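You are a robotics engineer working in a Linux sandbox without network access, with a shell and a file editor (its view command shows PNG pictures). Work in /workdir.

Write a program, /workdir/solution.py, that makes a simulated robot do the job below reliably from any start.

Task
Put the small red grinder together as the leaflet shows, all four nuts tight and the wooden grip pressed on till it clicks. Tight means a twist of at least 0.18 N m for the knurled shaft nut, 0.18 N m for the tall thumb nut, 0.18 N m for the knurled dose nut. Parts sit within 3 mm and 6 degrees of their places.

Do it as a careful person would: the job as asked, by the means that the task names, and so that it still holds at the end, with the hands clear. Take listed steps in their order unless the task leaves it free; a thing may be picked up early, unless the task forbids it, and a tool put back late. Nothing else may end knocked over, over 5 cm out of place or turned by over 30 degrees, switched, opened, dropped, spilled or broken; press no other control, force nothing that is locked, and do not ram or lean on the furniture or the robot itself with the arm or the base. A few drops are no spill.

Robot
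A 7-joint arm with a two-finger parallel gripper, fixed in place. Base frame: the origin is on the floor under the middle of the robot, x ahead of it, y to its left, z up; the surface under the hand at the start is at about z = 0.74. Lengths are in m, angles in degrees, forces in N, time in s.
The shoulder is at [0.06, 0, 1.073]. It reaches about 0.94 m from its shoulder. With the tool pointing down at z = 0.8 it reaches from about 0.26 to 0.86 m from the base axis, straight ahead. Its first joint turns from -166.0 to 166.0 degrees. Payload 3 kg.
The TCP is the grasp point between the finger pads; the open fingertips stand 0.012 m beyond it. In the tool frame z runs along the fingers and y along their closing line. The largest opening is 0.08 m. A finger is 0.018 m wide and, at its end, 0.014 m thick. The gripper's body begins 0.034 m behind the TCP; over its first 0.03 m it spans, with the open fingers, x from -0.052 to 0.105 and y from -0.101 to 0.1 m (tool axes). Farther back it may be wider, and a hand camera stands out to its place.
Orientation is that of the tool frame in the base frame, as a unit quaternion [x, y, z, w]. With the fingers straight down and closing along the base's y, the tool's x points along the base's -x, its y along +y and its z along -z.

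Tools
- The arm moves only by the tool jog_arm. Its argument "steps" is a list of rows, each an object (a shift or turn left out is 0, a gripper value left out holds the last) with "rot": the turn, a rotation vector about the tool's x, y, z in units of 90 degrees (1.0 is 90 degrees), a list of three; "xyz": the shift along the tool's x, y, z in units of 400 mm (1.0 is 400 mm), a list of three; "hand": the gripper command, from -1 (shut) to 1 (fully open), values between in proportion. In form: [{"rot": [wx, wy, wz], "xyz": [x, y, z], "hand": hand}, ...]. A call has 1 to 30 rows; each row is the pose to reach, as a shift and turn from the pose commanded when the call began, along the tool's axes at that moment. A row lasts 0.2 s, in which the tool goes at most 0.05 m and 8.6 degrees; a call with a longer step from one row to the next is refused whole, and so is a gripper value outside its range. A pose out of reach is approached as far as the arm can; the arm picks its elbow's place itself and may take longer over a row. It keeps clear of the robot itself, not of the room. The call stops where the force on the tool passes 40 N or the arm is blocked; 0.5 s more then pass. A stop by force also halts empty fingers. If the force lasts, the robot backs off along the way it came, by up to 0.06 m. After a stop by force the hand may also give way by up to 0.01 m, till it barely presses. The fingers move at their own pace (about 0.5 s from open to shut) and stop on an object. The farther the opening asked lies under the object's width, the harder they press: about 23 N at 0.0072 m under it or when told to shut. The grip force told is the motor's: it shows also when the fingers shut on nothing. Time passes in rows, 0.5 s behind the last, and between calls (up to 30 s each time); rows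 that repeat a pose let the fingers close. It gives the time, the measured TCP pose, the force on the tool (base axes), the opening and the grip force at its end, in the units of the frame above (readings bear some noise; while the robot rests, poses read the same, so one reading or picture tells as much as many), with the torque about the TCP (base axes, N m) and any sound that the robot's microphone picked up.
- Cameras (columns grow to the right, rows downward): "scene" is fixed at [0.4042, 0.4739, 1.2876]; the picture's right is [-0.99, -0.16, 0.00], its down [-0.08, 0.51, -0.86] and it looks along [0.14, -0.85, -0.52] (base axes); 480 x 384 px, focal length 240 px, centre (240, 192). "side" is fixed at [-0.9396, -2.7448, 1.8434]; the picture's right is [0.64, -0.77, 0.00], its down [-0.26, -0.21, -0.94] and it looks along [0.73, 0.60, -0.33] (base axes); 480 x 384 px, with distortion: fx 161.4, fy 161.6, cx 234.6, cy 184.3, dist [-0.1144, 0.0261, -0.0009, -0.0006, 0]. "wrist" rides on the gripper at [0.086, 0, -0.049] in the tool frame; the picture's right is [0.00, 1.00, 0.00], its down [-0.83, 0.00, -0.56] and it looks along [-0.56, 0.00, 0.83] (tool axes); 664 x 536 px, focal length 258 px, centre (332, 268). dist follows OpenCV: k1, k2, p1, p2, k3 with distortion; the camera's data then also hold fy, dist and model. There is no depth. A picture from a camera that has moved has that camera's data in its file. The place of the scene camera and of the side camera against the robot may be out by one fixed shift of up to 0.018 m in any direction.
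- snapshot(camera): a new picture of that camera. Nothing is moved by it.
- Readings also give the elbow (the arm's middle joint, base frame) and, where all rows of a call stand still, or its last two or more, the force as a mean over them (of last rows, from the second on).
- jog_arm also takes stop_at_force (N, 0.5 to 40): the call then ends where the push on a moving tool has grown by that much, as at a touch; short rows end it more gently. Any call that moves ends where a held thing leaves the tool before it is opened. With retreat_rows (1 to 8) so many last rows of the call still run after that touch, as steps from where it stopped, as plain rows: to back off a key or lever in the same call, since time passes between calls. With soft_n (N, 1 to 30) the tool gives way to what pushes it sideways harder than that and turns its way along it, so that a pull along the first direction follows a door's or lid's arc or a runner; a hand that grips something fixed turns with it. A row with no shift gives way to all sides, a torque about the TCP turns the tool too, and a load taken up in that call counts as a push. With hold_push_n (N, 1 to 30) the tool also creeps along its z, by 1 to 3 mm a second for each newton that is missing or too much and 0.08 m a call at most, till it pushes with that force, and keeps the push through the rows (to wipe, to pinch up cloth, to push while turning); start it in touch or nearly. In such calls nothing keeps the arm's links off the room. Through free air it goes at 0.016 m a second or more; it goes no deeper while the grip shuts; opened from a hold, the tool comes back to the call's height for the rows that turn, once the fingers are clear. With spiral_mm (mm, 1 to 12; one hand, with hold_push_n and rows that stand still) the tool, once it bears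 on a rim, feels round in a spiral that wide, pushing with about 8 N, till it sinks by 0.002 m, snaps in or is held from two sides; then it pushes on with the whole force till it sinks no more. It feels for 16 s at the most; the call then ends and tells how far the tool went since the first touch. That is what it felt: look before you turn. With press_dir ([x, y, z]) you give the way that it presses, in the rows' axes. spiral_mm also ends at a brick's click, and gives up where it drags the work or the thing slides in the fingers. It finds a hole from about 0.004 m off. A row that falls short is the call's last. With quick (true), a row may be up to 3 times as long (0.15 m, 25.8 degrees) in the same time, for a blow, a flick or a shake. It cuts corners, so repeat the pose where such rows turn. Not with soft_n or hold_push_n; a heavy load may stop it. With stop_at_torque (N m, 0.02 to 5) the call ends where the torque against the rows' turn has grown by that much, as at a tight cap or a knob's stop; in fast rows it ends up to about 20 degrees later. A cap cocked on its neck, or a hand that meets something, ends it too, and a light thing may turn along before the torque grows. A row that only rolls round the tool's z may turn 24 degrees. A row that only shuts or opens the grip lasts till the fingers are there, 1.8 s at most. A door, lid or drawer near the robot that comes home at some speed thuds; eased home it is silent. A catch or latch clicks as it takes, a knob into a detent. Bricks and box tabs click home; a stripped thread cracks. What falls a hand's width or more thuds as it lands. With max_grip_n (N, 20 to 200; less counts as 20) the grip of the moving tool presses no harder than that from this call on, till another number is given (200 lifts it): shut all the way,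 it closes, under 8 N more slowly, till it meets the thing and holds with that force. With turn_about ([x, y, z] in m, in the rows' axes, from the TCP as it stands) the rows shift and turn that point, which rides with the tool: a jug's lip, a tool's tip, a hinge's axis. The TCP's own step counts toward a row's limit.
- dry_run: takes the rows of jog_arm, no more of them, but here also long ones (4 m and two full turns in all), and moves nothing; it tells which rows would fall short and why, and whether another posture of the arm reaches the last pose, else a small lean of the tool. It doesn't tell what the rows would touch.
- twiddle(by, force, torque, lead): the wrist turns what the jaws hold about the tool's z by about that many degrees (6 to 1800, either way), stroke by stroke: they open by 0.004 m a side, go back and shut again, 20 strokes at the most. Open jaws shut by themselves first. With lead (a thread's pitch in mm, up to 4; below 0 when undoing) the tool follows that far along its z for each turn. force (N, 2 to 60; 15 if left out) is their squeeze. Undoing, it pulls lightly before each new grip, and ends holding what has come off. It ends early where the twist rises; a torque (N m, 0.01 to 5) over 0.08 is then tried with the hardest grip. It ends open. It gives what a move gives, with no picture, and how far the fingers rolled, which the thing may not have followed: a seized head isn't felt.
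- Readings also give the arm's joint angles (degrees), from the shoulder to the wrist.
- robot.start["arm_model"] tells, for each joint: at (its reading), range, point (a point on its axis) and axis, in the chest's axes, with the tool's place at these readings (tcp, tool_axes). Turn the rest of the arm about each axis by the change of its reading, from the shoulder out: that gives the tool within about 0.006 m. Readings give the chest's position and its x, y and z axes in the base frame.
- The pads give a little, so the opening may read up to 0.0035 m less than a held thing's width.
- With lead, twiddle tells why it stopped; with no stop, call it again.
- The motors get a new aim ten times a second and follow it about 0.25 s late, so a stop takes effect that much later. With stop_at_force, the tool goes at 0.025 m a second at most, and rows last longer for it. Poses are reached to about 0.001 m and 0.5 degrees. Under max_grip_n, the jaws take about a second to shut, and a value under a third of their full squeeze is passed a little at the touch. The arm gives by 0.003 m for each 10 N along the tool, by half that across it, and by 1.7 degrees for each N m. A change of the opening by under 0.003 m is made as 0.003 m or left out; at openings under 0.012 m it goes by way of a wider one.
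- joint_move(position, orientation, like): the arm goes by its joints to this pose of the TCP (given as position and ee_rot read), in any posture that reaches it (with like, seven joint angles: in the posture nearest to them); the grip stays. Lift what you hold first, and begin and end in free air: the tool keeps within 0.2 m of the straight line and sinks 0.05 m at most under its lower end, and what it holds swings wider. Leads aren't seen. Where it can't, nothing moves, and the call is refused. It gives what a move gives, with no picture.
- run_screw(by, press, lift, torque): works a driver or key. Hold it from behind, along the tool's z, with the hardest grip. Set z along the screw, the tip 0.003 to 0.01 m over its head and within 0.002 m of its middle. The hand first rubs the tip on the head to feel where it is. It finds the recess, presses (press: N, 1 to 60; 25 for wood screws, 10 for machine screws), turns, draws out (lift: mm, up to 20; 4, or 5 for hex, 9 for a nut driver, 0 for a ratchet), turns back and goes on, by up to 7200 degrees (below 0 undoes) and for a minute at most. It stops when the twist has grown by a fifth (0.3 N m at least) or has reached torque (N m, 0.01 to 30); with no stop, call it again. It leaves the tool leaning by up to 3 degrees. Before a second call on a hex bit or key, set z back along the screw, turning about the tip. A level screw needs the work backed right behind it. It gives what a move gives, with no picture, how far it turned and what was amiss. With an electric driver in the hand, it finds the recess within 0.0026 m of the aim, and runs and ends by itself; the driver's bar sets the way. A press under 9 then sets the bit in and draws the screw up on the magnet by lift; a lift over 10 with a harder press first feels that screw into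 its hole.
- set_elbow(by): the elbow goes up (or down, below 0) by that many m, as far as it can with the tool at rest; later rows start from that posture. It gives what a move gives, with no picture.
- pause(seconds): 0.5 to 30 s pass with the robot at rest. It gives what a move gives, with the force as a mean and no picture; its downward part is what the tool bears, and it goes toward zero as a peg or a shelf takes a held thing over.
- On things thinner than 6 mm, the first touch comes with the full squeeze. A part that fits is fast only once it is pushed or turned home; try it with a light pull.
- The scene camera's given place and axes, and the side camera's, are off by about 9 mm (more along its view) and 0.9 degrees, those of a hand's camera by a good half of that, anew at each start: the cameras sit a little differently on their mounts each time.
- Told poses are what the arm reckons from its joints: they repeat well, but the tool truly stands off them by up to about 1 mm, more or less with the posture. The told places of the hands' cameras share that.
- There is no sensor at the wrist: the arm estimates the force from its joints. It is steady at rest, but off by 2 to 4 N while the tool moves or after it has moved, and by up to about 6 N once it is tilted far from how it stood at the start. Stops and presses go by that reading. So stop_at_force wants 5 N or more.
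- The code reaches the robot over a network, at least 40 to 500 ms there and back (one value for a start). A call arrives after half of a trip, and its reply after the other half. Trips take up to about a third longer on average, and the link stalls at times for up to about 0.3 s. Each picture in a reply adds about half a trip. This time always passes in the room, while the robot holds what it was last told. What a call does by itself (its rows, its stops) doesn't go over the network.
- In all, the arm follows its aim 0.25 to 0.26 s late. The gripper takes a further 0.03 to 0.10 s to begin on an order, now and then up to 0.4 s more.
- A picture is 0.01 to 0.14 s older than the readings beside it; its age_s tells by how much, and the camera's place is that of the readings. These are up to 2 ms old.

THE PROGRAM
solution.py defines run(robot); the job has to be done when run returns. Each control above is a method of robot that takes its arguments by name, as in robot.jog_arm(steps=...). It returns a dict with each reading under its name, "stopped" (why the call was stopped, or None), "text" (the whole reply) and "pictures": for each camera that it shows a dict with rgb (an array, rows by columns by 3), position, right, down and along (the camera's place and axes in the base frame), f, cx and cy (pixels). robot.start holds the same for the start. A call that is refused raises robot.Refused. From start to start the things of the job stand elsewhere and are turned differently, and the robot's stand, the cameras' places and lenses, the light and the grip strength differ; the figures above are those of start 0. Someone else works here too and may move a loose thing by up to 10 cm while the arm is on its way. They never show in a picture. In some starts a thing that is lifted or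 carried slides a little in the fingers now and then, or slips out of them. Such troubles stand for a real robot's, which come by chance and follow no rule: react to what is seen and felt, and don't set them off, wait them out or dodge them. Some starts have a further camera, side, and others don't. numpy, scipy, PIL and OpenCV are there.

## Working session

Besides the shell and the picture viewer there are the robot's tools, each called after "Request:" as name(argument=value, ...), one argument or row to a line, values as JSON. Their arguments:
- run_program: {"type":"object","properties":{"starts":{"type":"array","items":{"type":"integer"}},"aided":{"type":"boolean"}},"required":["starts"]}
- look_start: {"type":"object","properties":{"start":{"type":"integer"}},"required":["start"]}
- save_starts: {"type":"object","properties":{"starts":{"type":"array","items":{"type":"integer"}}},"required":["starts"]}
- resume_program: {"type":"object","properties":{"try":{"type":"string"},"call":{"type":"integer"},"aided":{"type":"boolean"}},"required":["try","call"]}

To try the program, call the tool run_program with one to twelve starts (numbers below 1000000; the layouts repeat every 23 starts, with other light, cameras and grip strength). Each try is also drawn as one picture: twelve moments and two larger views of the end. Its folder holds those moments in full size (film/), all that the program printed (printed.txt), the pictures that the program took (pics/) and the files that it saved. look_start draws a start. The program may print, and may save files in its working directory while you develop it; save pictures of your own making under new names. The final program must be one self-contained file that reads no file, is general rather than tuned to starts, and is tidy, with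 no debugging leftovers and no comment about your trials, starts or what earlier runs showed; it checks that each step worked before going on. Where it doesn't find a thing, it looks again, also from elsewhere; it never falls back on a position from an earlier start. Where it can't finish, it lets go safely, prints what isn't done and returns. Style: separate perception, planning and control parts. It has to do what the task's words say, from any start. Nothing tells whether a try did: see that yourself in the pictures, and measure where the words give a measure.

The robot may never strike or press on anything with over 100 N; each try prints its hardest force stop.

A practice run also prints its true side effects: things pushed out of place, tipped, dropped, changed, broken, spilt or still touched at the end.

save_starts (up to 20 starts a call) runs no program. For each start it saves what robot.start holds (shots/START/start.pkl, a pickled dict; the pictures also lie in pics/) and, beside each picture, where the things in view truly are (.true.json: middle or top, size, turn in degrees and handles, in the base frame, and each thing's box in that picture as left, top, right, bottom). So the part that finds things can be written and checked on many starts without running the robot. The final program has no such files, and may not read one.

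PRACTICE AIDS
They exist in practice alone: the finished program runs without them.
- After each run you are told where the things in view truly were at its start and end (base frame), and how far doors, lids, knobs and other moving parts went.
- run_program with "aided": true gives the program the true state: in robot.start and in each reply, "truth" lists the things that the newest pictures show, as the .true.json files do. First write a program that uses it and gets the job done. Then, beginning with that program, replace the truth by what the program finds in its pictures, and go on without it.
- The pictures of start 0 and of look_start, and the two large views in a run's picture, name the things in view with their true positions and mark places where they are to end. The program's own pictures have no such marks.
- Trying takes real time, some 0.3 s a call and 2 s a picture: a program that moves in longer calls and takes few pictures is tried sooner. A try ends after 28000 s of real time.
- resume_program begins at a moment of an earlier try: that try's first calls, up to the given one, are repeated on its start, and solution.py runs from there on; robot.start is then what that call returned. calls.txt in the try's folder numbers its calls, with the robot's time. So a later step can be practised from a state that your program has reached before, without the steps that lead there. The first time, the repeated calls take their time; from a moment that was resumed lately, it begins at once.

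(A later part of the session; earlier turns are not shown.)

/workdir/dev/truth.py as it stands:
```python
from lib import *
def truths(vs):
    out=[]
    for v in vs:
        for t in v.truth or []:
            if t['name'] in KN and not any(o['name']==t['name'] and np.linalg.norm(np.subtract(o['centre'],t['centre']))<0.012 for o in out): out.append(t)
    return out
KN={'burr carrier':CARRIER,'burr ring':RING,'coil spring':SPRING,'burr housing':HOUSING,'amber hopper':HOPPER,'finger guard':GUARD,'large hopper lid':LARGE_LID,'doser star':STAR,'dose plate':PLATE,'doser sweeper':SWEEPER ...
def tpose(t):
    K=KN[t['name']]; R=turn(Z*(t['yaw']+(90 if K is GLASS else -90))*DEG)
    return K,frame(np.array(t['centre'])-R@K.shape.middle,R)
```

```bash
cd /workdir && sed -n 300,520p src/f_plan.py; cat src/g_arm.py
```

```text
    return best


def raised(tool, height):
    """The tool's pose lifted, if need be, till the fingertips are at that height."""
    return shifted(tool, max(0.0, height - apply(tool, finger_points(30 * MM))[:, 2].min()) * Z)


def gaze(target, distance, azimuth, lean):
    """A camera that looks at the target, leaning from straight down toward the azimuth."""
    rotation = turn(Z * azimuth) @ turn(-Y * lean) @ np.array([Y, X, -Z])
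    return frame(target - distance * rotation[:, 2], rotation)


class Planner:
    """Chooses grasps, places to look from and ways between them."""

    def __init__(self, chain):
        self.chain = chain
        self.shunned = []

    def seats(self, others, step, body, grasps):
        """The sites at which a step's part may be let go: on its seat or, where that is too tight, just above."""
        return [Site(self.chain, others, Thing(step.kind, shifted(step.landing(body), drop * Z)), grasps,
                     tuple(body[:3, :3] @ corner for corner in way), drop / (2.5 * MM))
                for drop in step.drops for way in step.ways]

    def spare_spot(self, others, thing):
        """The spot on the table that is farthest from other things and still in easy reach."""
        relief, body = Room(others.things + [thing]).whole, next(other for other in others.things if other.kind is BODY)
        spots = apply(body.pose, np.mgrid[-140:200:4, -500:501:4, 0:1].reshape(3, -1).T * MM)
        free, lofty = (cv2.distanceTransform(np.uint8(relief.layers[0] < top), cv2.DIST_L2, 5).ravel()[relief.cells(spots.T)]
                       * relief.cell for top in (0, TABLE + 40 * MM))
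        reach = np.linalg.norm((spots - self.chain.shoulder)[:, :2], axis=1)
        merits = (np.minimum(free, thing.shape.span + max(0.06, 2 * thing.shape.high[2])) + 0.4 * np.minimum(lofty, 0.15)
                  - 30 * (reach - 0.55) ** 4 - 0.02 * np.linalg.norm(spots - thing.middle, axis=1))
        return spots[merits.argmax()]

    def spare_places(self, others, thing, grasps):
        """Sites on a spare spot, with the thing turned every way in which it can rest."""
        spot = self.spare_spot(others, thing)
        rests = [(0, 0.0), (90, 0.0), (102, 0.5), (115, 1.5)] if thing.kind.rolls else [(0, 0.0)]
        return [Site(self.chain, others, Thing(thing.kind, frame(spot, turn(Z * yaw * DEG)) @ thing.kind.resting(tilt)),
                     grasps, (), cost)
                for tilt, cost in rests for yaw in (range(0, 360, 45) if tilt or thing.kind.folds else [0])]

    def picks(self, others, thing, grasps):
        """The sites at which the thing can be picked up. Grasps like those that have failed there cost more."""
        sites = [Site(self.chain, others, version, grasps) for version in thing.versions()]
        for site, tool in itertools.product(sites, self.shunned):
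            if np.linalg.norm(tool[:3, 3] - thing.middle) < thing.shape.span + 10 * MM:
                site.costs += 3 * np.exp(-((site.tools - tool)[..., :3, :3] ** 2).sum(axis=(2, 3)) / 0.4)
        return sites

    def placing(self, sites):
        """The best access at any of the sites, for a thing that is already held."""
        return min(filter(None, (site.best([0])[0] for site in sites)), key=lambda access: access.cost, default=None)

    def transfer(self, room, thing, step, body):
        """The next move that brings the thing to the step's seat, and whether it ends there.

        If it cannot go there at once, it is put down elsewhere to be gripped anew, or a neighbour is put aside.
        """
        others, grasps = room.without(thing), all_grasps(thing.kind)
        picks, seats = self.picks(others, thing, grasps), self.seats(others, step, body, grasps)
        direct = pair(picks, seats)
        if direct and direct.cost < 11:
            return direct, True
        move = self.freeing(room, thing) or self.detour(others, picks, seats, direct.cost + 3 if direct else np.inf)
        if not move and not direct and thing.lying:
            move = self.aside(room, thing, slanting_grasps(thing.kind))
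        return (move, False) if move else (direct, True)

    def detour(self, others, picks, seats, limit):
        """The best move to a spare place from which the thing can go on to its seat."""
        best, thing, grasps = None, picks[0].thing, picks[0].grasps
        for place in self.spare_places(others, thing, grasps):
            first = pair(picks, [place], limit)
            if first:
                settled = Thing(thing.kind, thing.kind.settled(place.thing.pose))
                second = pair(self.picks(others, settled, grasps), seats, min(limit - first.cost, 11))
                if second:
                    best, limit = first, 0.85 * (first.cost + second.cost)
        return best

    def aside(self, room, thing, grasps, limit=np.inf):
        others = room.without(thing)
        return pair(self.picks(others, thing, grasps), self.spare_places(others, thing, grasps), limit)

    def freeing(self, room, thing):
        """A move that takes away a loose neighbour that is in the way."""
        points, effort = thing.points(), self.effort(room.things, thing, 12)
        gaps = {other: other.shape.distance(apply(inverse(other.pose), points)).min() - (other.high[2] - TABLE)
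                for other in room.things if other.loose and other is not thing}
        near = [other for other in sorted(gaps, key=gaps.get) if gaps[other] < 0.05]
        for gone in [[other] for other in near] + [near] * (len(near) > 1):
            if self.effort([other for other in room.things if other not in gone], thing, 12) < effort - 2:
                for other in gone:
                    move = self.aside(room, other, all_grasps(other.kind), 12)
                    if move:
                        return move
        return None

    def effort(self, things, thing, limit):
        """The least cost of getting at the thing among the others, up to a limit."""
        sites = self.picks(Room(things).without(thing), thing, all_grasps(thing.kind))
        there_and_back = pair(sites, sites, 2 * limit)
        return there_and_back.pick.cost if there_and_back else limit

    def walled_in(self, room, thing, earlier, body):
        """Whether the parts of the earlier steps, once fitted, will be in the arm's way to the thing."""
        fixed = [other for other in room.things if not other.loose]
        later = self.effort(fixed + [Thing(step.kind, body @ step.seat) for step in earlier], thing, 12)
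        return later > 4 and later > self.effort(fixed, thing, 12) + 1.5

    def vantage(self, room, joints, mount, points, distance, earlier=(), leans=(34, 22, 46, 10, 58)):
        """A tool pose and posture from which the camera sees the points, from another side than the earlier views."""
        target = points.mean(axis=0)
        choices = list(itertools.product((1, 1.2, 1.45, 1.8), range(len(leans)), np.arange(0, 360, 20) * DEG))
        cameras = np.array([gaze(target, scale * distance, azimuth, leans[rank] * DEG) for scale, rank, azimuth in choices])
        tools = cameras @ inverse(mount.true)
        postures, slack = self.chain.solve(tools)
        moving = placed(tools, np.vstack([HAND_POINTS, finger_points(0.08)]))
        costs = (np.array([3 * (scale - 1) + 0.25 * rank for scale, rank, _ in choices])
                 + self.chain.strain(postures, slack) + 0.2 * np.abs(postures - joints).max(axis=1)
                 + 3 * room.crowding(self.chain.links(postures)))
        costs[~room.whole.clears(moving, 24) | (moving[2].min(axis=1) < max(room.floor, TABLE + 0.1) + 20 * MM)] = np.inf
        for view in earlier:
            angle = np.arccos(np.clip(cameras[:, :3, 2] @ unit(target - view.camera[:3, 3]), -1, 1))
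            costs += 4 * np.maximum(0, 1 - angle / (55 * DEG))
        screens = [(thing.shape, thing.pose) for thing in room.things if thing.high[2] > points[:, 2].min() + 20 * MM]
        best, limit = None, np.inf
        for index in np.argsort(costs):
            if costs[index] >= limit:
                break
            cost = costs[index] + 6 * screened(points, cameras[index, :3, 3], screens).mean()
            if cost < limit:
                best, limit = (tools[index], postures[index]), cost - 0.2
        return best

    def stance(self, room, strokes, opening):
        """Of some strokes (lists of tool poses), the one with the most room and ease, with its first posture."""
        tools = np.vstack(strokes)
        postures, slack = self.chain.solve(tools)
        near = room.about(tools[0, :3, 3])
        costs = (self.chain.strain(postures, slack) + room.crowding(self.chain.links(postures))
                 + near.crowding(placed(tools, HAND_POINTS), HAND_MARGINS)
                 + near.crowding(placed(tools, finger_points(opening)), FINGER_MARGINS)).reshape(len(strokes), -1).sum(axis=1)
        if costs.min() == np.inf:
            return None
        return strokes[costs.argmin()], postures[costs.argmin() * len(strokes[0])]

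    def swing(self, room, first, last, moving, margin, lowest):
        """The tool's poses as the joints go from one posture to another; None if things or a least height are in the way."""
        postures = np.linspace(first, last, 2 + int(np.abs(last - first).max() / (1.5 * DEG)))
        arc = self.chain.forward(postures)[0]
        points = placed(arc, moving)
        free = points[2].min() > lowest and room.whole.clears(points, margin).all()
        return arc if free and room.crowding(self.chain.links(postures)).max() < 1.5 + 30 / margin ** 2 else None

    def climb(self, room, tool, joints, height, moving):
        """The poses by which the tool gets up to a height, and the posture there.

        It rises straight as far as that is easy for the arm, and then at a slant toward easier reach.
        """
        rise = max(0.0, height - tool[2, 3])
        straight = np.array([shifted(tool, share * rise * Z) for share in np.linspace(0, 1, 2 + int(rise / 0.025))])
        postures, slack = self.chain.solve(straight, joints)
        easy = (slack > np.clip(slack[0] - DEG, 0, 6 * DEG)) & (postures[:, 3] < 158 * DEG)
        top = np.argmin(np.r_[easy[1:], False])
        if top == len(straight) - 1:
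            return straight[top:], postures[top]
        outward = (tool[:3, 3] - self.chain.shoulder) * [1, 1, 0]
        easier = heading(outward) + np.pi * (np.linalg.norm(outward) > 0.5)
        further, ends = self.chain.solve(np.array([
            shifted(straight[-1], shift * level(easier + side * DEG))
            for shift in (0.03, 0.06, 0.1, 0.16, 0.24) for side in (0, 30, -30, 60, -60)]), postures[top])
        for posture in further[self.chain.ease(further, ends) > 6 * DEG]:
            arc = self.swing(room, postures[top], posture, moving, 4, room.floor)
            if arc is not None:
                return np.vstack([straight[top:top + 1], arc[1:]]), posture
        top = np.argmin(np.r_[(slack[1:] >= 0) & (postures[1:, 3] < 173 * DEG), False])
        return straight[top:top + 1], postures[top]

    def skim(self, room, postures, moving, ends):
        """The tool's poses for the postures, lowered as far as things, the arm and the heights of the two ends allow."""
        arc = self.chain.forward(postures)[0]
        most = np.maximum(0, room.headroom(placed(arc, moving)))
        most[[0, -1]] = np.minimum(most[[0, -1]], arc[[0, -1], 2, 3] - ends)
        drops, easy = np.zeros(len(arc)), np.ones(len(arc), bool)
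        for share in (0.25, 0.5, 0.75, 1):
            joints, slack = self.chain.solve(np.array([shifted(pose, -share * drop * Z) for pose, drop in zip(arc, most)]), postures)
            easy &= self.chain.strain(joints, slack) + room.crowding(self.chain.links(joints)) < 4
            easy &= (self.chain.ease(joints, slack) > 5 * DEG) & (joints[:, 5] > 10 * DEG)
            drops[easy] = share * most[easy]
        along = np.cumsum([0] + [max(shift, 0.2 * swing) for shift, swing in map(apart, arc, arc[1:])])
        drops = (drops + 1.2 * np.maximum(0, np.abs(along - along[:, None]) - 15 * MM)).min(axis=1)
        return np.array([shifted(pose, -max(0.0, drop) * Z) for pose, drop in zip(arc, drops)])

    def route(self, room, start, joints, goal, goal_joints, carried, low):
        """Legs of tool poses from start to goal: up, across as the joints swing, and down.

        carried are the points of the fingers and of what they hold, in the tool's frame. On the way across they
        stay above all that is loose, since it may have been moved. A low way spares what slips a deep fall.
        """
        moving = np.vstack([HAND_POINTS, carried])
        lowest = max(room.floor, TABLE + 0.1) + 15 * MM
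        for height in np.arange(min(start[2, 3], goal[2, 3]), TABLE + 0.6, 0.02):
            if all(placed(tool[None], moving)[2].min() + max(0.0, height - tool[2, 3]) > lowest for tool in (start, goal)):
                rising, first = self.climb(room, start, joints, height, moving)
                sinking, last = self.climb(room, goal, goal_joints, height, moving)
                arc = self.swing(room, first, last, moving, 16, lowest)
                if arc is not None:
                    if low:
                        ends = [tool[2, 3] if len(way) == 1 else way[-1][2, 3] for tool, way in ((start, rising), (goal, sinking))]
                        arc = self.skim(room, np.linspace(first, last, len(arc)), moving, ends)
                    way = np.vstack([rising[:-1], arc, sinking[:-1][::-1]])
                    return [way[:1], way[1:], goal[None]]
        return None


# ======================================================================================
# Control
# ======================================================================================

class Setback(Exception):
    """Something went otherwise than planned."""


class Arm:
    """The robot's controls in terms of poses."""

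    def __init__(self, robot):
        self.robot = robot
        self.reading = robot.start
        self.aim = self.pose
        self.chain = Chain(robot.start)
        self.mount = Mount()
        self.sounds = []

    @property
    def pose(self):
        return frame(self.reading["position"], Rotation.from_quat(self.reading["ee_rot"]).as_matrix())

    @property
    def joints(self):
        """The joint angles; of the two sets for the shoulder that give this posture, the usual one."""
        joints = np.radians(self.reading["joint angles"])
        if self.flipped:
            joints[:3] = wrap(joints[0] + np.pi), -joints[1], wrap(joints[2] + np.pi)
        return joints

    @property
    def flipped(self):
        return abs(self.reading["joint angles"][2]) > 100

    @property
    def opening(self):
        return self.reading["opening"]

    @property
    def halted(self):
        return bool(self.reading["stopped"]) or self.said("out of reach")

    def said(self, words):
        return words in self.reading["text"]

    def call(self, control, **arguments):
        try:
            self.reading = getattr(self.robot, control)(**arguments)
        except self.robot.Refused as refusal:
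            raise Setback(f"{control} was refused: {refusal}") from refusal
        self.sounds += [self.reading["heard"]] if self.reading.get("heard") else []

    def reckon(self, aim):
        """Keeps track of the commanded pose, which the readings give only with some play."""
        lost = self.halted or self.said("commanded pose is now the measured") or apart(aim, self.pose)[0] > 12 * MM
        self.aim = self.pose if lost else between(aim, self.pose, [0.5])[0]

    def follow(self, legs, step=35 * MM, **guards):
        """Takes the tool through the poses of each leg, resting between legs; tells whether nothing stopped it."""
        way = [self.aim]
        for leg in legs:
            poses = np.array([way[-1], *leg])
            moves = [apart(first, second) for first, second in zip(poses, poses[1:])]
            rows = np.r_[0, np.cumsum([max(shift / step, swing / (7 * DEG)) + 1e-9 for shift, swing in moves])]
            if rows[-1] * step > 0.05 * MM:
                way += [way[-1]] * 2 * (len(way) > 1)
                for place in np.interp(np.linspace(0, rows[-1], int(rows[-1]) + 2)[1:], rows, np.arange(len(rows))):
                    index = min(int(place), len(leg) - 1)
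                    way.append(between(poses[index], poses[index + 1], [place - index])[0])
        for first in range(1, len(way), 30):
            poses = np.array(way[first:first + 30])
            rows = [{"xyz": (move[:3, 3] / 0.4).tolist(), "rot": (turn_vector(move) / (90 * DEG)).tolist()}
                    for move in inverse(self.aim) @ poses]
            self.call("jog_arm", steps=rows, **guards)
            self.reckon(poses[-1])
            if self.halted:
                return False
        return True

    def raise_elbow(self, joints):
        """Brings the elbow, which drifts sideways as the tool moves, back up to where that posture has it."""
        postures, slack = self.chain.solve(self.aim[None], joints)
        planned, now = self.chain.forward(np.array([postures[0], self.joints]))[1][:, 3]
        if slack[0] > 0 and np.linalg.norm(planned - now) > 60 * MM and planned[2] > now[2] + 5 * MM:
            self.call("set_elbow", by=float(planned[2] - now[2]))
            self.reckon(self.aim)

    def take_posture(self, joints):
        self.call("joint_move", position=self.aim[:3, 3].tolist(), like=np.degrees(joints).tolist(),
                  orientation=Rotation.from_matrix(self.aim[:3, :3]).as_quat().tolist())
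        self.reckon(self.aim)

    def feel(self, goal, force=6.0, step=4 * MM):
        """Moves slowly and straight toward the goal till something is in the way; tells whether it got there.

        The force is only estimated, so a touch counts once it has been felt twice.
        """
        left = apart(self.pose, goal)[0]
        while not self.follow([[goal]], step, stop_at_force=force):
            before, left = left, apart(self.pose, goal)[0]
            if not 3 * MM < left < before - 2.5 * MM:
                break
        return apart(self.pose, goal)[0] < 2 * MM

    def search_hole(self, force):
        """Presses down and feels round in a spiral."""
        self.call("jog_arm", steps=[{}] * 3, hold_push_n=force, spiral_mm=4, press_dir=(-self.aim[2, :3]).tolist())
        self.aim = self.pose

    def twiddle(self, angle):
        """Turns a nut along its thread; tells whether it came to be tight."""
        self.call("twiddle", by=angle, force=20, torque=0.3, lead=np.sign(angle) * PITCH / MM)
        self.aim = self.pose
        return self.said("torque asked for")

    def spread(self, opening):
        self.call("jog_arm", steps=[{"hand": float(np.clip(opening / (40 * MM) - 1, -1, 1))}])

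    def look(self):
        self.call("pause", seconds=0.5)
        self.reckon(self.aim)
        return View(self.robot.snapshot(camera="wrist")["pictures"]["wrist"], self.pose, self.opening, self.mount)
```

```bash
cd /workdir && cat src/h_hand.py src/i_job.py
```

```text
class Worker:
    """Moves about the table, looks at things, picks them up and puts them down."""

    def __init__(self, robot):
        self.arm = Arm(robot)
        self.planner = Planner(self.arm.chain)
        self.bench = None
        self.load = None
        self.grasp = None
        self.given_up = []
        self.first_view = View(robot.start["pictures"]["wrist"], self.arm.pose, self.arm.opening, self.arm.mount)
        azimuths = heading(self.arm.pose[:3, 3]) + np.radians([0, 40, -40, -80, 80])
        self.lookouts = itertools.cycle([None] + [reach * level(azimuth) + (TABLE + 0.1) * Z
                                                  for reach in (0.62, 0.5, 0.75) for azimuth in azimuths])

    @property
    def room(self):
        """Till the table has been surveyed, the hand stays above all that may stand on it."""
        if self.bench and self.bench.surveyed:
            return Room(self.bench.things)
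        return Room(self.bench.things if self.bench else [], TABLE + 0.27)

    # Moving

    def travel(self, goal, joints):
        """Goes to a pose by a free way. Near things it rises and sinks by feel."""
        arm, room, carried = self.arm, self.room, finger_points(round(self.arm.opening, 3))
        if self.load:
            carried = np.vstack([carried, apply(self.load.pose, self.load.shape.skin(6 * MM))])
        wishes = goal, joints, carried, bool(self.load) and not self.bench.missing
        legs = (self.planner.route(room, arm.aim, arm.joints, *wishes)
                or self.planner.route(room, arm.aim, arm.chain.solve(arm.aim[None])[0][0], *wishes))
        if legs is None:
            self.leave((), min(arm.aim[2, 3] + 0.08, TABLE + 0.35))
            raise Setback("there is no free way")
        ends = placed(np.array([arm.aim, goal]), np.vstack([HAND_POINTS, carried]))
        hemmed_in, tight = ~room.whole.clears(ends, 10) | [False, ends[2, 1].min() < TABLE + 0.1]
        arrived = (not hemmed_in or arm.feel(legs[0][0], 12, 5 * MM)) and arm.follow(legs[:2])
        self.check_load()
        if arrived:
            self.mind_elbow(room, joints)
        if arrived and apart(arm.aim, goal)[0] > 1.5 * MM:
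            arrived = arm.feel(goal, 8, 5 * MM) if tight else arm.follow(legs[2:])
            self.check_load()
        if not arrived or apart(arm.pose, goal)[0] > 6 * MM:
            raise Setback("the arm was stopped on its way")

    def mind_elbow(self, room, joints):
        """Undoes the elbow's drift from a planned posture, and does so exactly where the forearm will be short of room."""
        arm, chain = self.arm, self.arm.chain
        arm.raise_elbow(joints)
        drifted = chain.solve(chain.forward(joints[None])[0], arm.joints)[0]
        planned, feared = room.crowding(chain.links(np.vstack([joints, drifted])))
        posture = chain.solve(arm.aim[None], joints)[0][0]
        if feared > max(3.5, planned + 0.5) and np.abs(posture - arm.joints).max() < 35 * DEG and not arm.flipped:
            arm.take_posture(posture)

    def unwind(self):
        """If the shoulder or the forearm has swung round, sets it right, high above everything."""
        arm = self.arm
        if arm.flipped or abs(arm.joints[4]) > 95 * DEG:
            try:
                self.upright(0.5 * level(heading(arm.pose[:3, 3])) + (TABLE + 0.42) * Z, arm.opening, 0)
            except Setback:
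                self.leave((), TABLE + 0.4)
            if arm.pose[2, 3] > TABLE + 0.38:
                arm.take_posture(arm.chain.solve(arm.pose[None])[0][0])

    def check_load(self):
        if self.load and abs(self.arm.opening - self.load.opening) > min(5 * MM, self.load.opening / 2):
            raise Setback(f"the {self.load.kind.name} has slipped")

    def leave(self, way, height):
        """Draws the tool out by the corners of a way, then up till the fingers are so high."""
        start = self.arm.aim
        for corner in way:
            self.arm.feel(shifted(start, corner), 12)
        self.arm.feel(raised(self.arm.aim, height), 12)

    # Looking

    def views(self, points, distance, count=1, earlier=(), **wishes):
        """Pictures of the points from so many sides."""
        views = []
        for _ in range(count):
            stance = self.planner.vantage(self.room, self.arm.joints, self.arm.mount, points, distance,
                                          [*earlier, *views], **wishes)
            if stance:
                self.travel(*stance)
                views.append(self.arm.look())
        return views

    def explore(self):
        """Finds the grinder, calibrates the camera on it and surveys the table; tells whether the grinder was seen."""
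        self.bench, self.arm.mount.error = None, np.eye(4)
        lookout = next(self.lookouts)
        views = [self.first_view] if lookout is None else self.views(lookout[None], 0.4)
        body = find_body(views[0]) if views else None
        if body is None:
            return False
        bench = self.bench = Bench(body)
        views = self.views(apply(body, np.array([[45, 0, 190]]) * MM), 0.2, 6)
        if bench.calibrate(views) < 0.55:
            raise Setback("the grinder does not show clearly")
        views += self.survey()
        bench.things += find_easels(bench.body.pose, views) + [Thing(NEXT_TABLE, bench.body.pose)]
        bench.search(views, 0.5)
        bench.search(views, 0.3)
        bench.surveyed = True
        return True

    def survey(self, distance=0.38, earlier=(), leans=(22, 34, 10, 46)):
        patch = np.array(list(itertools.product((-60, 0, 60), (-80, 0, 80), [5])))
        places = ([(180, y, 0) for y in range(-450, 451, 225)] + [(-50, y, 0) for y in (420, 180)]
                  + [(-150, 0, 0)] + [(-50, y, 0) for y in (-180, -420)])
        return [view for place in places for view in
                self.views(apply(self.bench.body.pose, (patch + place) * MM), distance, 1, earlier, leans=leans)]

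    def seek(self, about=None):
        """Looks for whatever is missing: near a point, then all over the table, then once more from other sides."""
        bench = self.bench
        if bench.missing and about is not None:
            patch = about * [1, 1, 0] + np.array([0.08 * level(angle) + (TABLE + 0.01) * Z for angle in range(6)])
            bench.search(self.views(patch, 0.3, 3), 0.5, about)
        for distance, leans in ((0.3, (22, 34, 10, 46)), (0.3, (46, 34, 58, 22))):
            if any(kind not in self.given_up for kind in bench.missing):
                views = self.survey(distance, leans=leans)
                bench.search(views, 0.5)
                bench.search(views, 0.3)
        self.given_up = list(bench.missing)

    def examine(self, points, distance, count):
        """Has a close look at a place on the table, and at the loose things around it."""
        views = self.views(points, distance, count)
        if not self.bench.review(views, points.mean(axis=0)):
            self.seek(points.mean(axis=0))
            raise Setback("something is not where it was")
        return views

    # Handling

    def pick(self, access, views):
        """Grips a thing that the views show and lifts it a little."""
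        arm, planned = self.arm, access.thing
        thing = min(self.bench.loose(planned.kind), key=lambda other: np.linalg.norm(other.middle - planned.middle))
        name, back, clear = thing.kind.name, (0, *access.open_way)[-1], thing.high[2] + 25 * MM
        arm.spread(access.opening)
        self.travel(raised(shifted(planned.pose @ access.grasp, back), clear), access.joints)
        view = arm.look()
        there = self.bench.confirm(thing, [view]) is not False and self.bench.confirm(thing, views + [view])
        pose = min((version.pose for version in thing.versions()), key=lambda pose: apart(pose, planned.pose)[1])
        if not there or np.greater(apart(pose, planned.pose), (3 * MM, 8 * DEG)).any():
            raise Setback(f"the {name} is not where it was")
        tool = pose @ access.grasp
        arm.follow([[raised(shifted(tool, back), clear - 8 * MM)]])
        try:
            if not all(arm.feel(shifted(tool, corner), step=3 * MM) for corner in (*access.open_way, 0)):
                raise Setback(f"something is in the way to the {name}")
            if arm.reading["stopped"]:
                arm.follow([[shifted(arm.aim, 0.7 * MM * Z)]])
            arm.spread(0)
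            if not max(access.width - 4.5 * MM, 0.7 * MM) < arm.opening < access.width + 2.5 * MM:
                raise Setback(f"the fingers did not close well on the {name}")
            view = arm.look()
            miss = apply(inverse(tool), view.tool[:3, 3]) * [1, 0, 1]
            self.load, self.grasp = Load(thing.kind, frame(-miss) @ inverse(access.grasp), view), access.grasp
        except Setback:
            self.planner.shunned.append(tool)
            arm.spread(access.opening)
            self.leave(access.open_way, clear)
            raise
        self.bench.things.remove(thing)
        start = arm.aim
        for corner in (*access.held_way, (0, *access.held_way)[-1] + 25 * MM * Z):
            arm.feel(shifted(start, corner), 12)
            self.check_load()

    def replan(self, sites):
        """The best access for the load as it now sits in the fingers; sites gives the places for some grasps."""
        self.grasp = inverse(self.load.pose)
        access = self.planner.placing(sites(Grasps(self.load.kind, [(self.grasp, self.load.opening + MM, 0.0)])))
        if access is None:
            raise Setback(f"the {self.load.kind.name} cannot be placed as it is held")
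        return access

    def bring(self, access, height, sites):
        """Carries the load till its foot is at that height over its place, and looks how it sits in the fingers.

        Gives the access, chosen anew if the load has slid, the tool's pose at the place, and the view.
        """
        for _ in range(5):
            place = access.thing.pose @ access.grasp @ inverse(self.grasp)
            hover = shifted(place, (0, *access.held_way)[-1])
            self.travel(shifted(hover, max(12 * MM, height - hover[2, 3]) * Z) @ inverse(self.load.pose), access.joints)
            view = self.arm.look()
            if self.load.track(view) < 0.28:
                raise Setback(f"the {self.load.kind.name} has shifted in the fingers")
            if np.less(apart(self.load.pose, inverse(self.grasp)), (2.5 * MM, 3 * DEG)).all():
                return access, place @ inverse(self.load.pose), view
            access = self.replan(sites)
        raise Setback(f"the {self.load.kind.name} keeps sliding in the fingers")

    def release(self, access, thing):
        self.arm.spread(access.opening)
        self.load = None
        self.bench.things.append(thing)
        self.leave(access.open_way, thing.high[2] + 20 * MM)

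    def spare_places(self, grasps):
        return self.planner.spare_places(self.room, Thing(self.load.kind, self.arm.pose @ self.load.pose), grasps)

    def set_down(self, access):
        """Puts the load on the table."""
        access, tool, _ = self.bring(access, access.thing.pose[2, 3] + 25 * MM, self.spare_places)
        self.arm.feel(shifted(tool, -2 * MM * Z), 5, 2 * MM)
        self.check_load()
        self.release(access, Thing(self.load.kind, self.load.kind.settled(access.thing.pose), loose=True))

    def shift(self, move):
        """Moves a loose thing to a spare place, once that is seen to be still free."""
        self.examine(move.place.thing.points(), 0.28, 1)
        thing = move.pick.thing
        self.pick(move.pick, self.examine(thing.points(), 0.17 + thing.shape.span, 2))
        self.set_down(move.place)

    def recover(self):
        """After a setback: frees the hand, and finds again what it held."""
        if self.load and self.arm.opening > 0.7 * MM:
            try:
                self.load.opening = self.arm.opening
                self.set_down(self.replan(self.spare_places))
            except Setback as setback:
                print(setback)
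                self.put_down_blindly()
        if self.load:
            self.bench.missing.append(self.load.kind)
            self.load = None
            self.seek(self.arm.pose[:3, 3])

    def put_down_blindly(self):
        """Lowers whatever is in the fingers onto a spare spot till it touches, and lets go."""
        arm = self.arm
        if self.load and arm.opening > 0.7 * MM:
            spot = self.planner.spare_spot(self.room, Thing(self.load.kind, arm.pose @ self.load.pose))
            tool = self.upright(spot + 15 * MM * Z, arm.opening, 2 * self.load.shape.span)
            arm.feel(tool, 5, 2 * MM)
            arm.spread(arm.opening + 14 * MM)
            self.leave((), TABLE + 0.12)

    def upright(self, point, opening, above):
        """Goes so far above a point with the tool pointing down; gives the tool's pose at the point."""
        strokes = [[frame(point, turn(Z * yaw * DEG) @ np.diag([-1.0, 1, -1]))] for yaw in range(0, 360, 15)]
        (tool,), joints = self.stance(self.room, strokes, opening)
        self.travel(shifted(tool, above * Z), joints)
        return tool

    def stance(self, room, strokes, opening):
        stance = self.planner.stance(room, strokes, opening)
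        if stance is None:
            raise Setback("there is no room for the hand")
        return stance


class Fitter(Worker):
    """Does the job: fits the parts one by one, and checks each."""

    def __init__(self, robot):
        super().__init__(robot)
        self.tried = set()

    def insert(self, step, access):
        """Lowers the load onto its seat and lets go; gives the part."""
        arm, bench, body = self.arm, self.bench, self.bench.body.pose
        entry = (body @ step.seat)[2, 3] + step.entry
        for _ in range(3):
            access, tool, view = self.bring(access, entry + 12 * MM,
                                            lambda grasps: self.planner.seats(self.room, step, body, grasps))
            tool = bench.sighted_body([view], [(self.load.shape, view.tool @ self.load.pose)]) @ inverse(body) @ tool
            depth, dropped = entry - access.thing.pose[2, 3], access.thing.pose[2, 3] > step.landing(body)[2, 3] + MM
            corners = [shifted(tool, corner) for corner in access.held_way[::-1]]
            arm.follow([[shifted((corners + [tool])[0], (depth + 4 * MM) * Z)]])
            goal = shifted(tool, (0 if dropped else -1.5 * MM) * Z)
            passed = list(itertools.takewhile(lambda pose: arm.feel(pose, step=2 * MM), corners + [goal]))
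            self.check_load()
            if arm.pose[2, 3] - tool[2, 3] > 2.5 * MM and not corners:
                arm.search_hole(8)
                self.check_load()
                arm.feel(frame(np.r_[arm.aim[:2, 3], goal[2, 3]], goal[:3, :3]), step=2 * MM)
            if arm.pose[2, 3] - tool[2, 3] < max(2.5 * MM, depth - 12 * MM) and np.linalg.norm((arm.pose - tool)[:2, 3]) < 6 * MM:
                part = Thing(step.kind, step.landing(body))
                self.release(access, part)
                return part
            for pose in passed[::-1]:
                arm.feel(pose, 12)
        self.planner.shunned.append(tool)
        raise Setback(f"the {step.kind.name} does not go in")

    def sits(self, part, step, finished):
        """Looks whether the part is in its place on the grinder. If it is not, it counts as loose or lost.

        A part that spins freely is set straight only once.
        """
        bench, aligned = self.bench, step.keyed or step not in self.tried
        pose = bench.body.pose @ step.seat if finished else step.landing(bench.body.pose)
        self.tried.add(step)
        part.move(pose)
        views = []
        for count in (2, 1):
            views += self.views(part.points(), 0.13 + part.shape.span, count, views, leans=(46, 34, 58, 22))
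            part.move(pose)
            shows = bench.inspect(part, views, step.entry)
            if shows and step.takes(part.pose, pose, finished, aligned):
                part.move(part.pose if step.finish == "push" and not finished else pose)
                return True
        part.loose = True
        if not shows:
            bench.things.remove(part)
            bench.missing.append(part.kind)
            self.seek(pose[:3, 3])
        return False

    def screw(self, step, nut):
        """Runs a nut down its thread; tells whether it came to be tight."""
        arm, opening = self.arm, 2 * nut.shape.high[0] + 12 * MM
        arm.spread(opening)
        tool = self.upright(nut.pose[:3, 3] + (nut.shape.high[2] + 3.5 * MM) * Z, opening, 25 * MM)
        tight, lowest = False, tool[2, 3] - (nut.pose[2, 3] - (self.bench.body.pose @ step.seat)[2, 3]) - 2 * MM
        if arm.feel(tool):
            for _ in range(5):
                if not tight and arm.pose[2, 3] > lowest:
                    tight = arm.twiddle(1800)
        self.leave((), nut.high[2] + 20 * MM)
        return tight

    def press(self, step, part):
        """Presses a part home with the shut fingers; tells whether it has clicked."""
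        arm, top = self.arm, (self.bench.body.pose @ step.seat)[2, 3] + part.shape.high[2]
        arm.spread(0)
        tool = self.upright(np.r_[part.pose[:2, 3], top + 26 * MM], 0, 15 * MM)
        arm.feel(shifted(tool, -15 * MM * Z), step=2 * MM)
        goal = shifted(tool, -25 * MM * Z)
        arm.follow([[goal]], apart(arm.aim, goal)[0] / 29, stop_at_force=30)
        self.leave((), part.high[2] + 20 * MM)
        return bool(arm.sounds)

    def push(self, step, part):
        """Pushes the tray to the end of its rails with the shut fingers; tells whether it got there."""
        arm, body = self.arm, self.bench.body.pose
        strokes, run_up = [], apart(part.pose, body @ step.seat)[0] + 9 * MM
        for place, roll, leans in itertools.product((0, -20, 20), (0, -15, 15, -28, 28), ((0, 10), (0, 18), (10, 25))):
            corner = body @ step.seat @ frame((part.shape.high[0], place * MM, 10 * MM))
            strokes.append([corner @ frame(short * X, turn(X * roll * DEG) @ turn(Y * lean * DEG) @ turn(X * np.pi))
                            @ frame((9 * MM, 0, -12 * MM)) for short, lean in zip((run_up, 0), leans)])
        (start, end), joints = self.stance(self.room.without(part), strokes, 0)
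        arm.spread(0)
        self.travel(shifted(start, 25 * MM * Z), joints)
        if arm.feel(start):
            arm.feel(shifted(end, -8 * MM * body[:3, 0]), 8, 2 * MM)
        home = apart(arm.pose, end)[0] < 6 * MM
        self.leave([12 * MM * body[:3, 0]], part.high[2] + 20 * MM)
        return home

    def attempt(self, step):
        """One go at a step, or at making it possible; tells whether the step is done."""
        bench, body = self.bench, self.bench.body.pose
        if not bench.loose(step.kind):
            self.seek()
        if not bench.loose(step.kind):
            raise Setback(f"the {step.kind.name} is not to be seen")
        thing = min(bench.loose(step.kind), key=lambda thing: self.planner.effort(bench.things, thing, 12))
        views = self.examine(thing.points(), 0.17 + thing.shape.span, 2)
        move, direct = self.planner.transfer(self.room, thing, step, body)
        if move is None:
            raise Setback(f"the hand cannot get at the {step.kind.name}")
        if not direct:
            self.shift(move)
            return False
        self.pick(move.pick, views)
        self.arm.sounds.clear()
        part = self.insert(step, move.place)
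        if not self.sits(part, step, not step.finish):
            raise Setback(f"the {step.kind.name} does not sit right")
        if step.finish:
            done = any(getattr(self, step.finish)(step, part) for _ in range(3))
            if not (self.sits(part, step, True) and done):
                part.loose = True
                raise Setback(f"the {step.kind.name} is not home")
        bench.fitted[step] = part
        return True

    def persist(self, task, tries):
        """Repeats a task till it tells that it is done, recovering from each setback."""
        for _ in range(tries):
            try:
                self.recover()
                self.unwind()
                if task():
                    return True
            except Setback as setback:
                print(setback)
        return False

    def fit(self, step):
        return self.persist(lambda: self.attempt(step), 12)

    def fetch_early(self):
        """Puts aside a part that could not be reached later, over the parts before it; tells whether none is left."""
        self.seek()
        for index, step in enumerate(STEPS):
            for thing in self.bench.loose(step.kind):
                if self.planner.walled_in(self.room, thing, STEPS[:index], self.bench.body.pose):
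                    move = self.planner.aside(self.room, thing, all_grasps(thing.kind))
                    if move:
                        self.shift(move)
                        return False
        return True

    def still_sits(self, step):
        """Looks at a fitted part once more, and fits it anew if it has been disturbed."""
        part = self.bench.fitted.get(step)
        if part and not self.sits(part, step, True):
            del self.bench.fitted[step]
        return step in self.bench.fitted or self.attempt(step)

    def assemble(self):
        """Gives the steps that are not done."""
        if not self.persist(self.explore, 20):
            return STEPS
        self.persist(self.fetch_early, 6)
        if all(self.fit(step) for step in STEPS):
            for step in STEPS:
                if step.kind in OUTERMOST:
                    self.persist(functools.partial(self.still_sits, step), 4)
        self.persist(lambda: True, 3)
        return [step for step in STEPS if step not in self.bench.fitted]


def run(robot):
    for step in Fitter(robot).assemble():
        print(f"not done: the {step.kind.name} is not fitted")
```

```bash
cd /workdir && cat dev/t_samples.py dev/drops.py dev/inject.py && python3 dev/t_samples.py 016 2>&1 | tail -70
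```

```text
from truth import *
def samples(tag='016'):
    for d in sorted(glob.glob(f'runs/{tag}_start*')):
        if not os.path.exists(d+'/samples.pkl'): continue
        r=Run(os.path.basename(d))
        for s in pickle.load(open(d+'/samples.pkl','rb')):
            kind=STEPS[s['step']].kind; ns=[n for n in r.numbers if s['first']<n<=s['last']]
            known=[apply(p,KINDS[n].shape.middle) for n,p,l in s['state']['things'] if n==kind.name]
            T=[t for x in r.t['replies'] if x[1]=='snapshot' and x[0] in ns for t in x[3].get('truth') or [] if KN.get(t['name']) is kind and all(np.linalg.norm(k-t['centre'])>0.015 for k in known)]
            yield r,s,kind,ns,(T[0] if T else None)
import _all
KINDS={k.name:k for k in vars(_all).values() if isinstance(k,Kind)}
if __name__=='__main__':
    for i,(r,s,kind,ns,t) in enumerate(samples(*sys.argv[1:])):
        B=lambda p:np.round(apply(inverse(r.body),p)*1000).astype(int)
        print(i,r.run[-2:],f'{kind.name:13s}','drop',B(s['at']),len(ns),'->',t and (B(t['centre']),t.get('tilt'),int(np.linalg.norm((B(t['centre'])-B(s['at']))[:2]))))
# ---- dev only: collects pictures of fallen parts ----
SAMPLES=[]; _fit=Fitter.fit; _K0={}
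def _dropfit(f,step):
    i=STEPS.index(step)
    if not _K0: _K0['rng']=_seed(f.arm.robot); _K0['k']=int(_K0['rng'].choice(K0S)); log('K0',_K0['k'])
    rng,k0=_K0['rng'],_K0['k']
    if i<k0: return _fit(f,step)
    if i>=k0+6: raise SystemExit
    log(f'== step {i} {step.kind.name} drop'); DROP['done']=False
    ins=Fitter.insert
    def insert(f,step,access):
        DROP['armed']=(access.thing.middle,rng.uniform(0.008,0.13 if step.kind is not TRAY else 0.2)+0.1*(step.kind is TRAY)); return ins(f,step,access)
    f.insert=lambda s,a:insert(f,s,a)
    for _ in range(4):
        try: f.unwind(); f.attempt(step); break
        except Setback:
            if DROP['done']: break
            f.recover()
    DROP['armed']=None
    if not DROP['done']: return True
    f.load=None; n0=f.arm.robot.n; about=DROP['at']; T=[]
    def views(*a,**k):
        try: vs=f.views(*a,**k)
        except Setback: vs=[]
        T.extend(f.arm.robot.truth or [])
    f.arm.spread(0.08)
    patch=about*[1,1,0]+np.array([0.08*level(angle)+(TABLE+0.01)*Z for angle in range(6)])
    views(patch,0.3,3)
    views(apply(f.bench.body.pose,np.array([[0,0,150],[112,0,110],[150,0,20],[100,90,5],[100,-90,5]])*MM),0.24,5,leans=(34,46,22,58,10))
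    for r in REPLIES:
        if r[0]>n0 and r[1]=='snapshot': T.extend(r[3].get('truth') or [])
    SAMPLES.append(dict(step=i,state=_state(),at=about,first=n0,last=f.arm.robot.n)); pickle.dump(SAMPLES,open('samples.pkl','wb')); _save()
    return True
Fitter.fit=_dropfit
MAXSB=30
K0S=[0,0,2,5,8,8,12,13]
# ---- dev only: lets go of the load on purpose during a carry, to get falls to practise on ----
DROP=dict(armed=None,done=False,at=None)
_call=Arm.call
def _inj_call(arm,control,**kw):
    d=DROP['armed']
    if d is not None and control=='jog_arm' and F.load is not None and len(kw['steps'])>0 and 'xyz' in kw['steps'][0]:
        rows=kw['steps']; P=[arm.aim@frame(np.array(r['xyz'])*0.4,turn(np.array(r['rot'])*90*DEG))@F.load.pose for r in rows]
        near=[i for i,p in enumerate(P) if np.linalg.norm((apply(p,F.load.shape.middle)-d[0])[:2])<=d[1]]
        if near:
            i=max(near[0]-1,0); DROP.update(armed=None,done=True,at=P[near[0]][:3,3])
            rows=[dict(r,hand=float(min(1,(arm.opening+0.01)/0.04-1))) if j>=i else r for j,r in enumerate(rows[:i+3])]
            _call(arm,control,steps=rows); _call(arm,'jog_arm',steps=[{}]*2,stop_at_force=30); log(' INJECTED drop at',B(DROP['at']))
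            arm.aim=arm.aim@frame(np.array(rows[-1]['xyz'])*0.4,turn(np.array(rows[-1]['rot'])*90*DEG))
            _call(arm,'jog_arm',steps=[{'hand':-1}]); arm.reading=dict(arm.reading,stopped='the held thing left the tool'); return
    _call(arm,control,**kw)
Arm.call=_inj_call
def _seed(robot): return np.random.default_rng(int(robot.start['pictures']['wrist']['rgb'].astype(np.int64).sum())%2**31)
0 46 burr carrier  drop [  9 -47 209] 8 -> None
1 46 burr ring     drop [ 14 -50 210] 8 -> None
2 46 shaft nut     drop [-43 -37 207] 8 -> None
3 46 spring        drop [ 19 -63 215] 8 -> None
4 46 burr housing  drop [-10 -33 208] 8 -> None
5 47 doser star    drop [126  90 172] 8 -> (array([144, 125,  12]), 165, 39)
6 47 dose plate    drop [106 -24 199] 8 -> (array([ 455, -166, -712]), 60, 376)
7 47 sweeper       drop [ 94  25 198] 8 -> (array([ -3, 250,   6]), 0, 245)
8 47 dose nut      drop [ 93  62 174] 8 -> (array([86, 89,  9]), 0, 27)
9 47 doser glass   drop [ 44  57 234] 8 -> (array([164, 303,  41]), 90, 273)
10 48 wooden grip   drop [ 77  17 203] 8 -> None
11 48 small lid     drop [ 70  78 228] 8 -> (array([ 50, 118,  20]), 7, 44)
12 48 hopper        drop [-49 -60 231] 8 -> (array([-113,    7,   41]), 61, 92)
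13 48 finger guard  drop [  30 -117  198] 8 -> (array([  34, -133,   38]), 0, 16)
14 48 large lid     drop [-18  25 244] 8 -> (array([ 81, 193,  20]), 7, 195)
15 48 grounds tray  drop [208 197  52] 8 -> (array([223, 206,   8]), 0, 17)
16 49 doser star    drop [ 81  -1 216] 8 -> (array([ 93,   7, 133]), 90, 14)
17 49 dose plate    drop [111  35 194] 8 -> (array([230, 183,  16]), 19, 189)
18 49 sweeper       drop [ 97  30 196] 8 -> (array([112, 322,  11]), 90, 292)
19 49 dose nut      drop [ 93  61 170] 8 -> None
20 49 doser glass   drop [ 50  65 232] 8 -> (array([ 53, 122,  39]), 0, 57)
21 50 doser star    drop [ 94  70 192] 8 -> (array([ 57, 189,  11]), 177, 124)
22 50 dose plate    drop [ 67  84 185] 8 -> (array([ 57, 108,   7]), 0, 26)
23 50 sweeper       drop [112   0 193] 8 -> (array([ 33, 132,   8]), 169, 153)
24 50 dose nut      drop [101  31 185] 8 -> (array([103, 218,  13]), 90, 187)
25 50 doser glass   drop [ 99  22 201] 8 -> (array([109, 191,  41]), 90, 169)
26 50 wooden grip   drop [125 -16 250] 8 -> None
27 51 burr carrier  drop [ 28 -20 210] 8 -> (array([ 83, -98,  16]), 19, 95)
28 51 burr ring     drop [-125  -16  181] 8 -> (array([-137,   -9,    4]), 0, 13)
29 51 shaft nut     drop [  0   0 206] 8 -> (array([ -44, -111,   14]), 14, 119)
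30 51 spring        drop [-43 -30 183] 8 -> (array([-32, -95,  20]), 99, 65)
31 51 spring        drop [  75 -133  152] 8 -> (array([ 125, -127,    7]), 90, 50)
32 51 burr housing  drop [ -5 -17 206] 8 -> (array([ -7, -64, 164]), 22, 47)
33 52 burr carrier  drop [ 95 -23 197] 8 -> None
34 52 shaft nut     drop [  1 -64 209] 8 -> None
35 52 spring        drop [ 10 -43 209] 8 -> None
36 52 spring        drop [  13 -149  146] 8 -> None
37 52 burr housing  drop [  0   0 211] 8 -> None
38 53 doser star    drop [101  86 151] 8 -> None
39 53 dose plate    drop [112   0 196] 8 -> None
40 53 sweeper       drop [ 71  88 190] 8 -> None
41 53 dose nut      drop [112   0 183] 8 -> (array([ 56, 127,  13]), 90, 138)
42 53 doser glass   drop [ 47  70 232] 8 -> (array([ 647,  325, -695]), 90, 651)
43 53 wooden grip   drop [112  90 179] 8 -> None
44 54 burr carrier  drop [-42 -49 210] 8 -> (array([-373,  -56,   10]), 180, 331)
45 54 burr ring     drop [  4 -69 209] 8 -> (array([  13, -121,    6]), 4, 52)
46 54 shaft nut     drop [ 11 -68 209] 8 -> (array([  18, -123,   17]), 34, 55)
47 54 spring        drop [-30 -69 209] 8 -> (array([-59, -88,  11]), 0, 34)
48 54 burr housing  drop [  0   0 206] 8 -> (array([  1, -64, 164]), 23, 64)
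49 55 doser star    drop [ 38  -7 232] 8 -> (array([ 16,  -7, 207]), 0, 22)
50 55 dose plate    drop [ 94  28 197] 8 -> (array([162, 285,   7]), 0, 265)
51 55 dose nut      drop [ 73  53 196] 8 -> (array([48, 97,  9]), 0, 50)
52 55 doser glass   drop [ 92  17 222] 8 -> (array([1156,  -50, -699]), 90, 1066)
53 56 doser star    drop [204 -48 127] 8 -> None
54 56 dose plate    drop [ 98  30 197] 8 -> None
55 56 sweeper       drop [ 68  90 188] 8 -> None
56 56 dose nut      drop [112   0 185] 8 -> None
57 56 doser glass   drop [ 20  83 233] 8 -> None
58 56 wooden grip   drop [ 98   7 239] 8 -> None
59 57 shaft nut     drop [  0   0 203] 8 -> None
60 57 spring        drop [ -9  21 209] 8 -> None
61 57 spring        drop [ 21 -64 210] 8 -> None
62 57 burr housing  drop [-33 -95 210] 8 -> None
```

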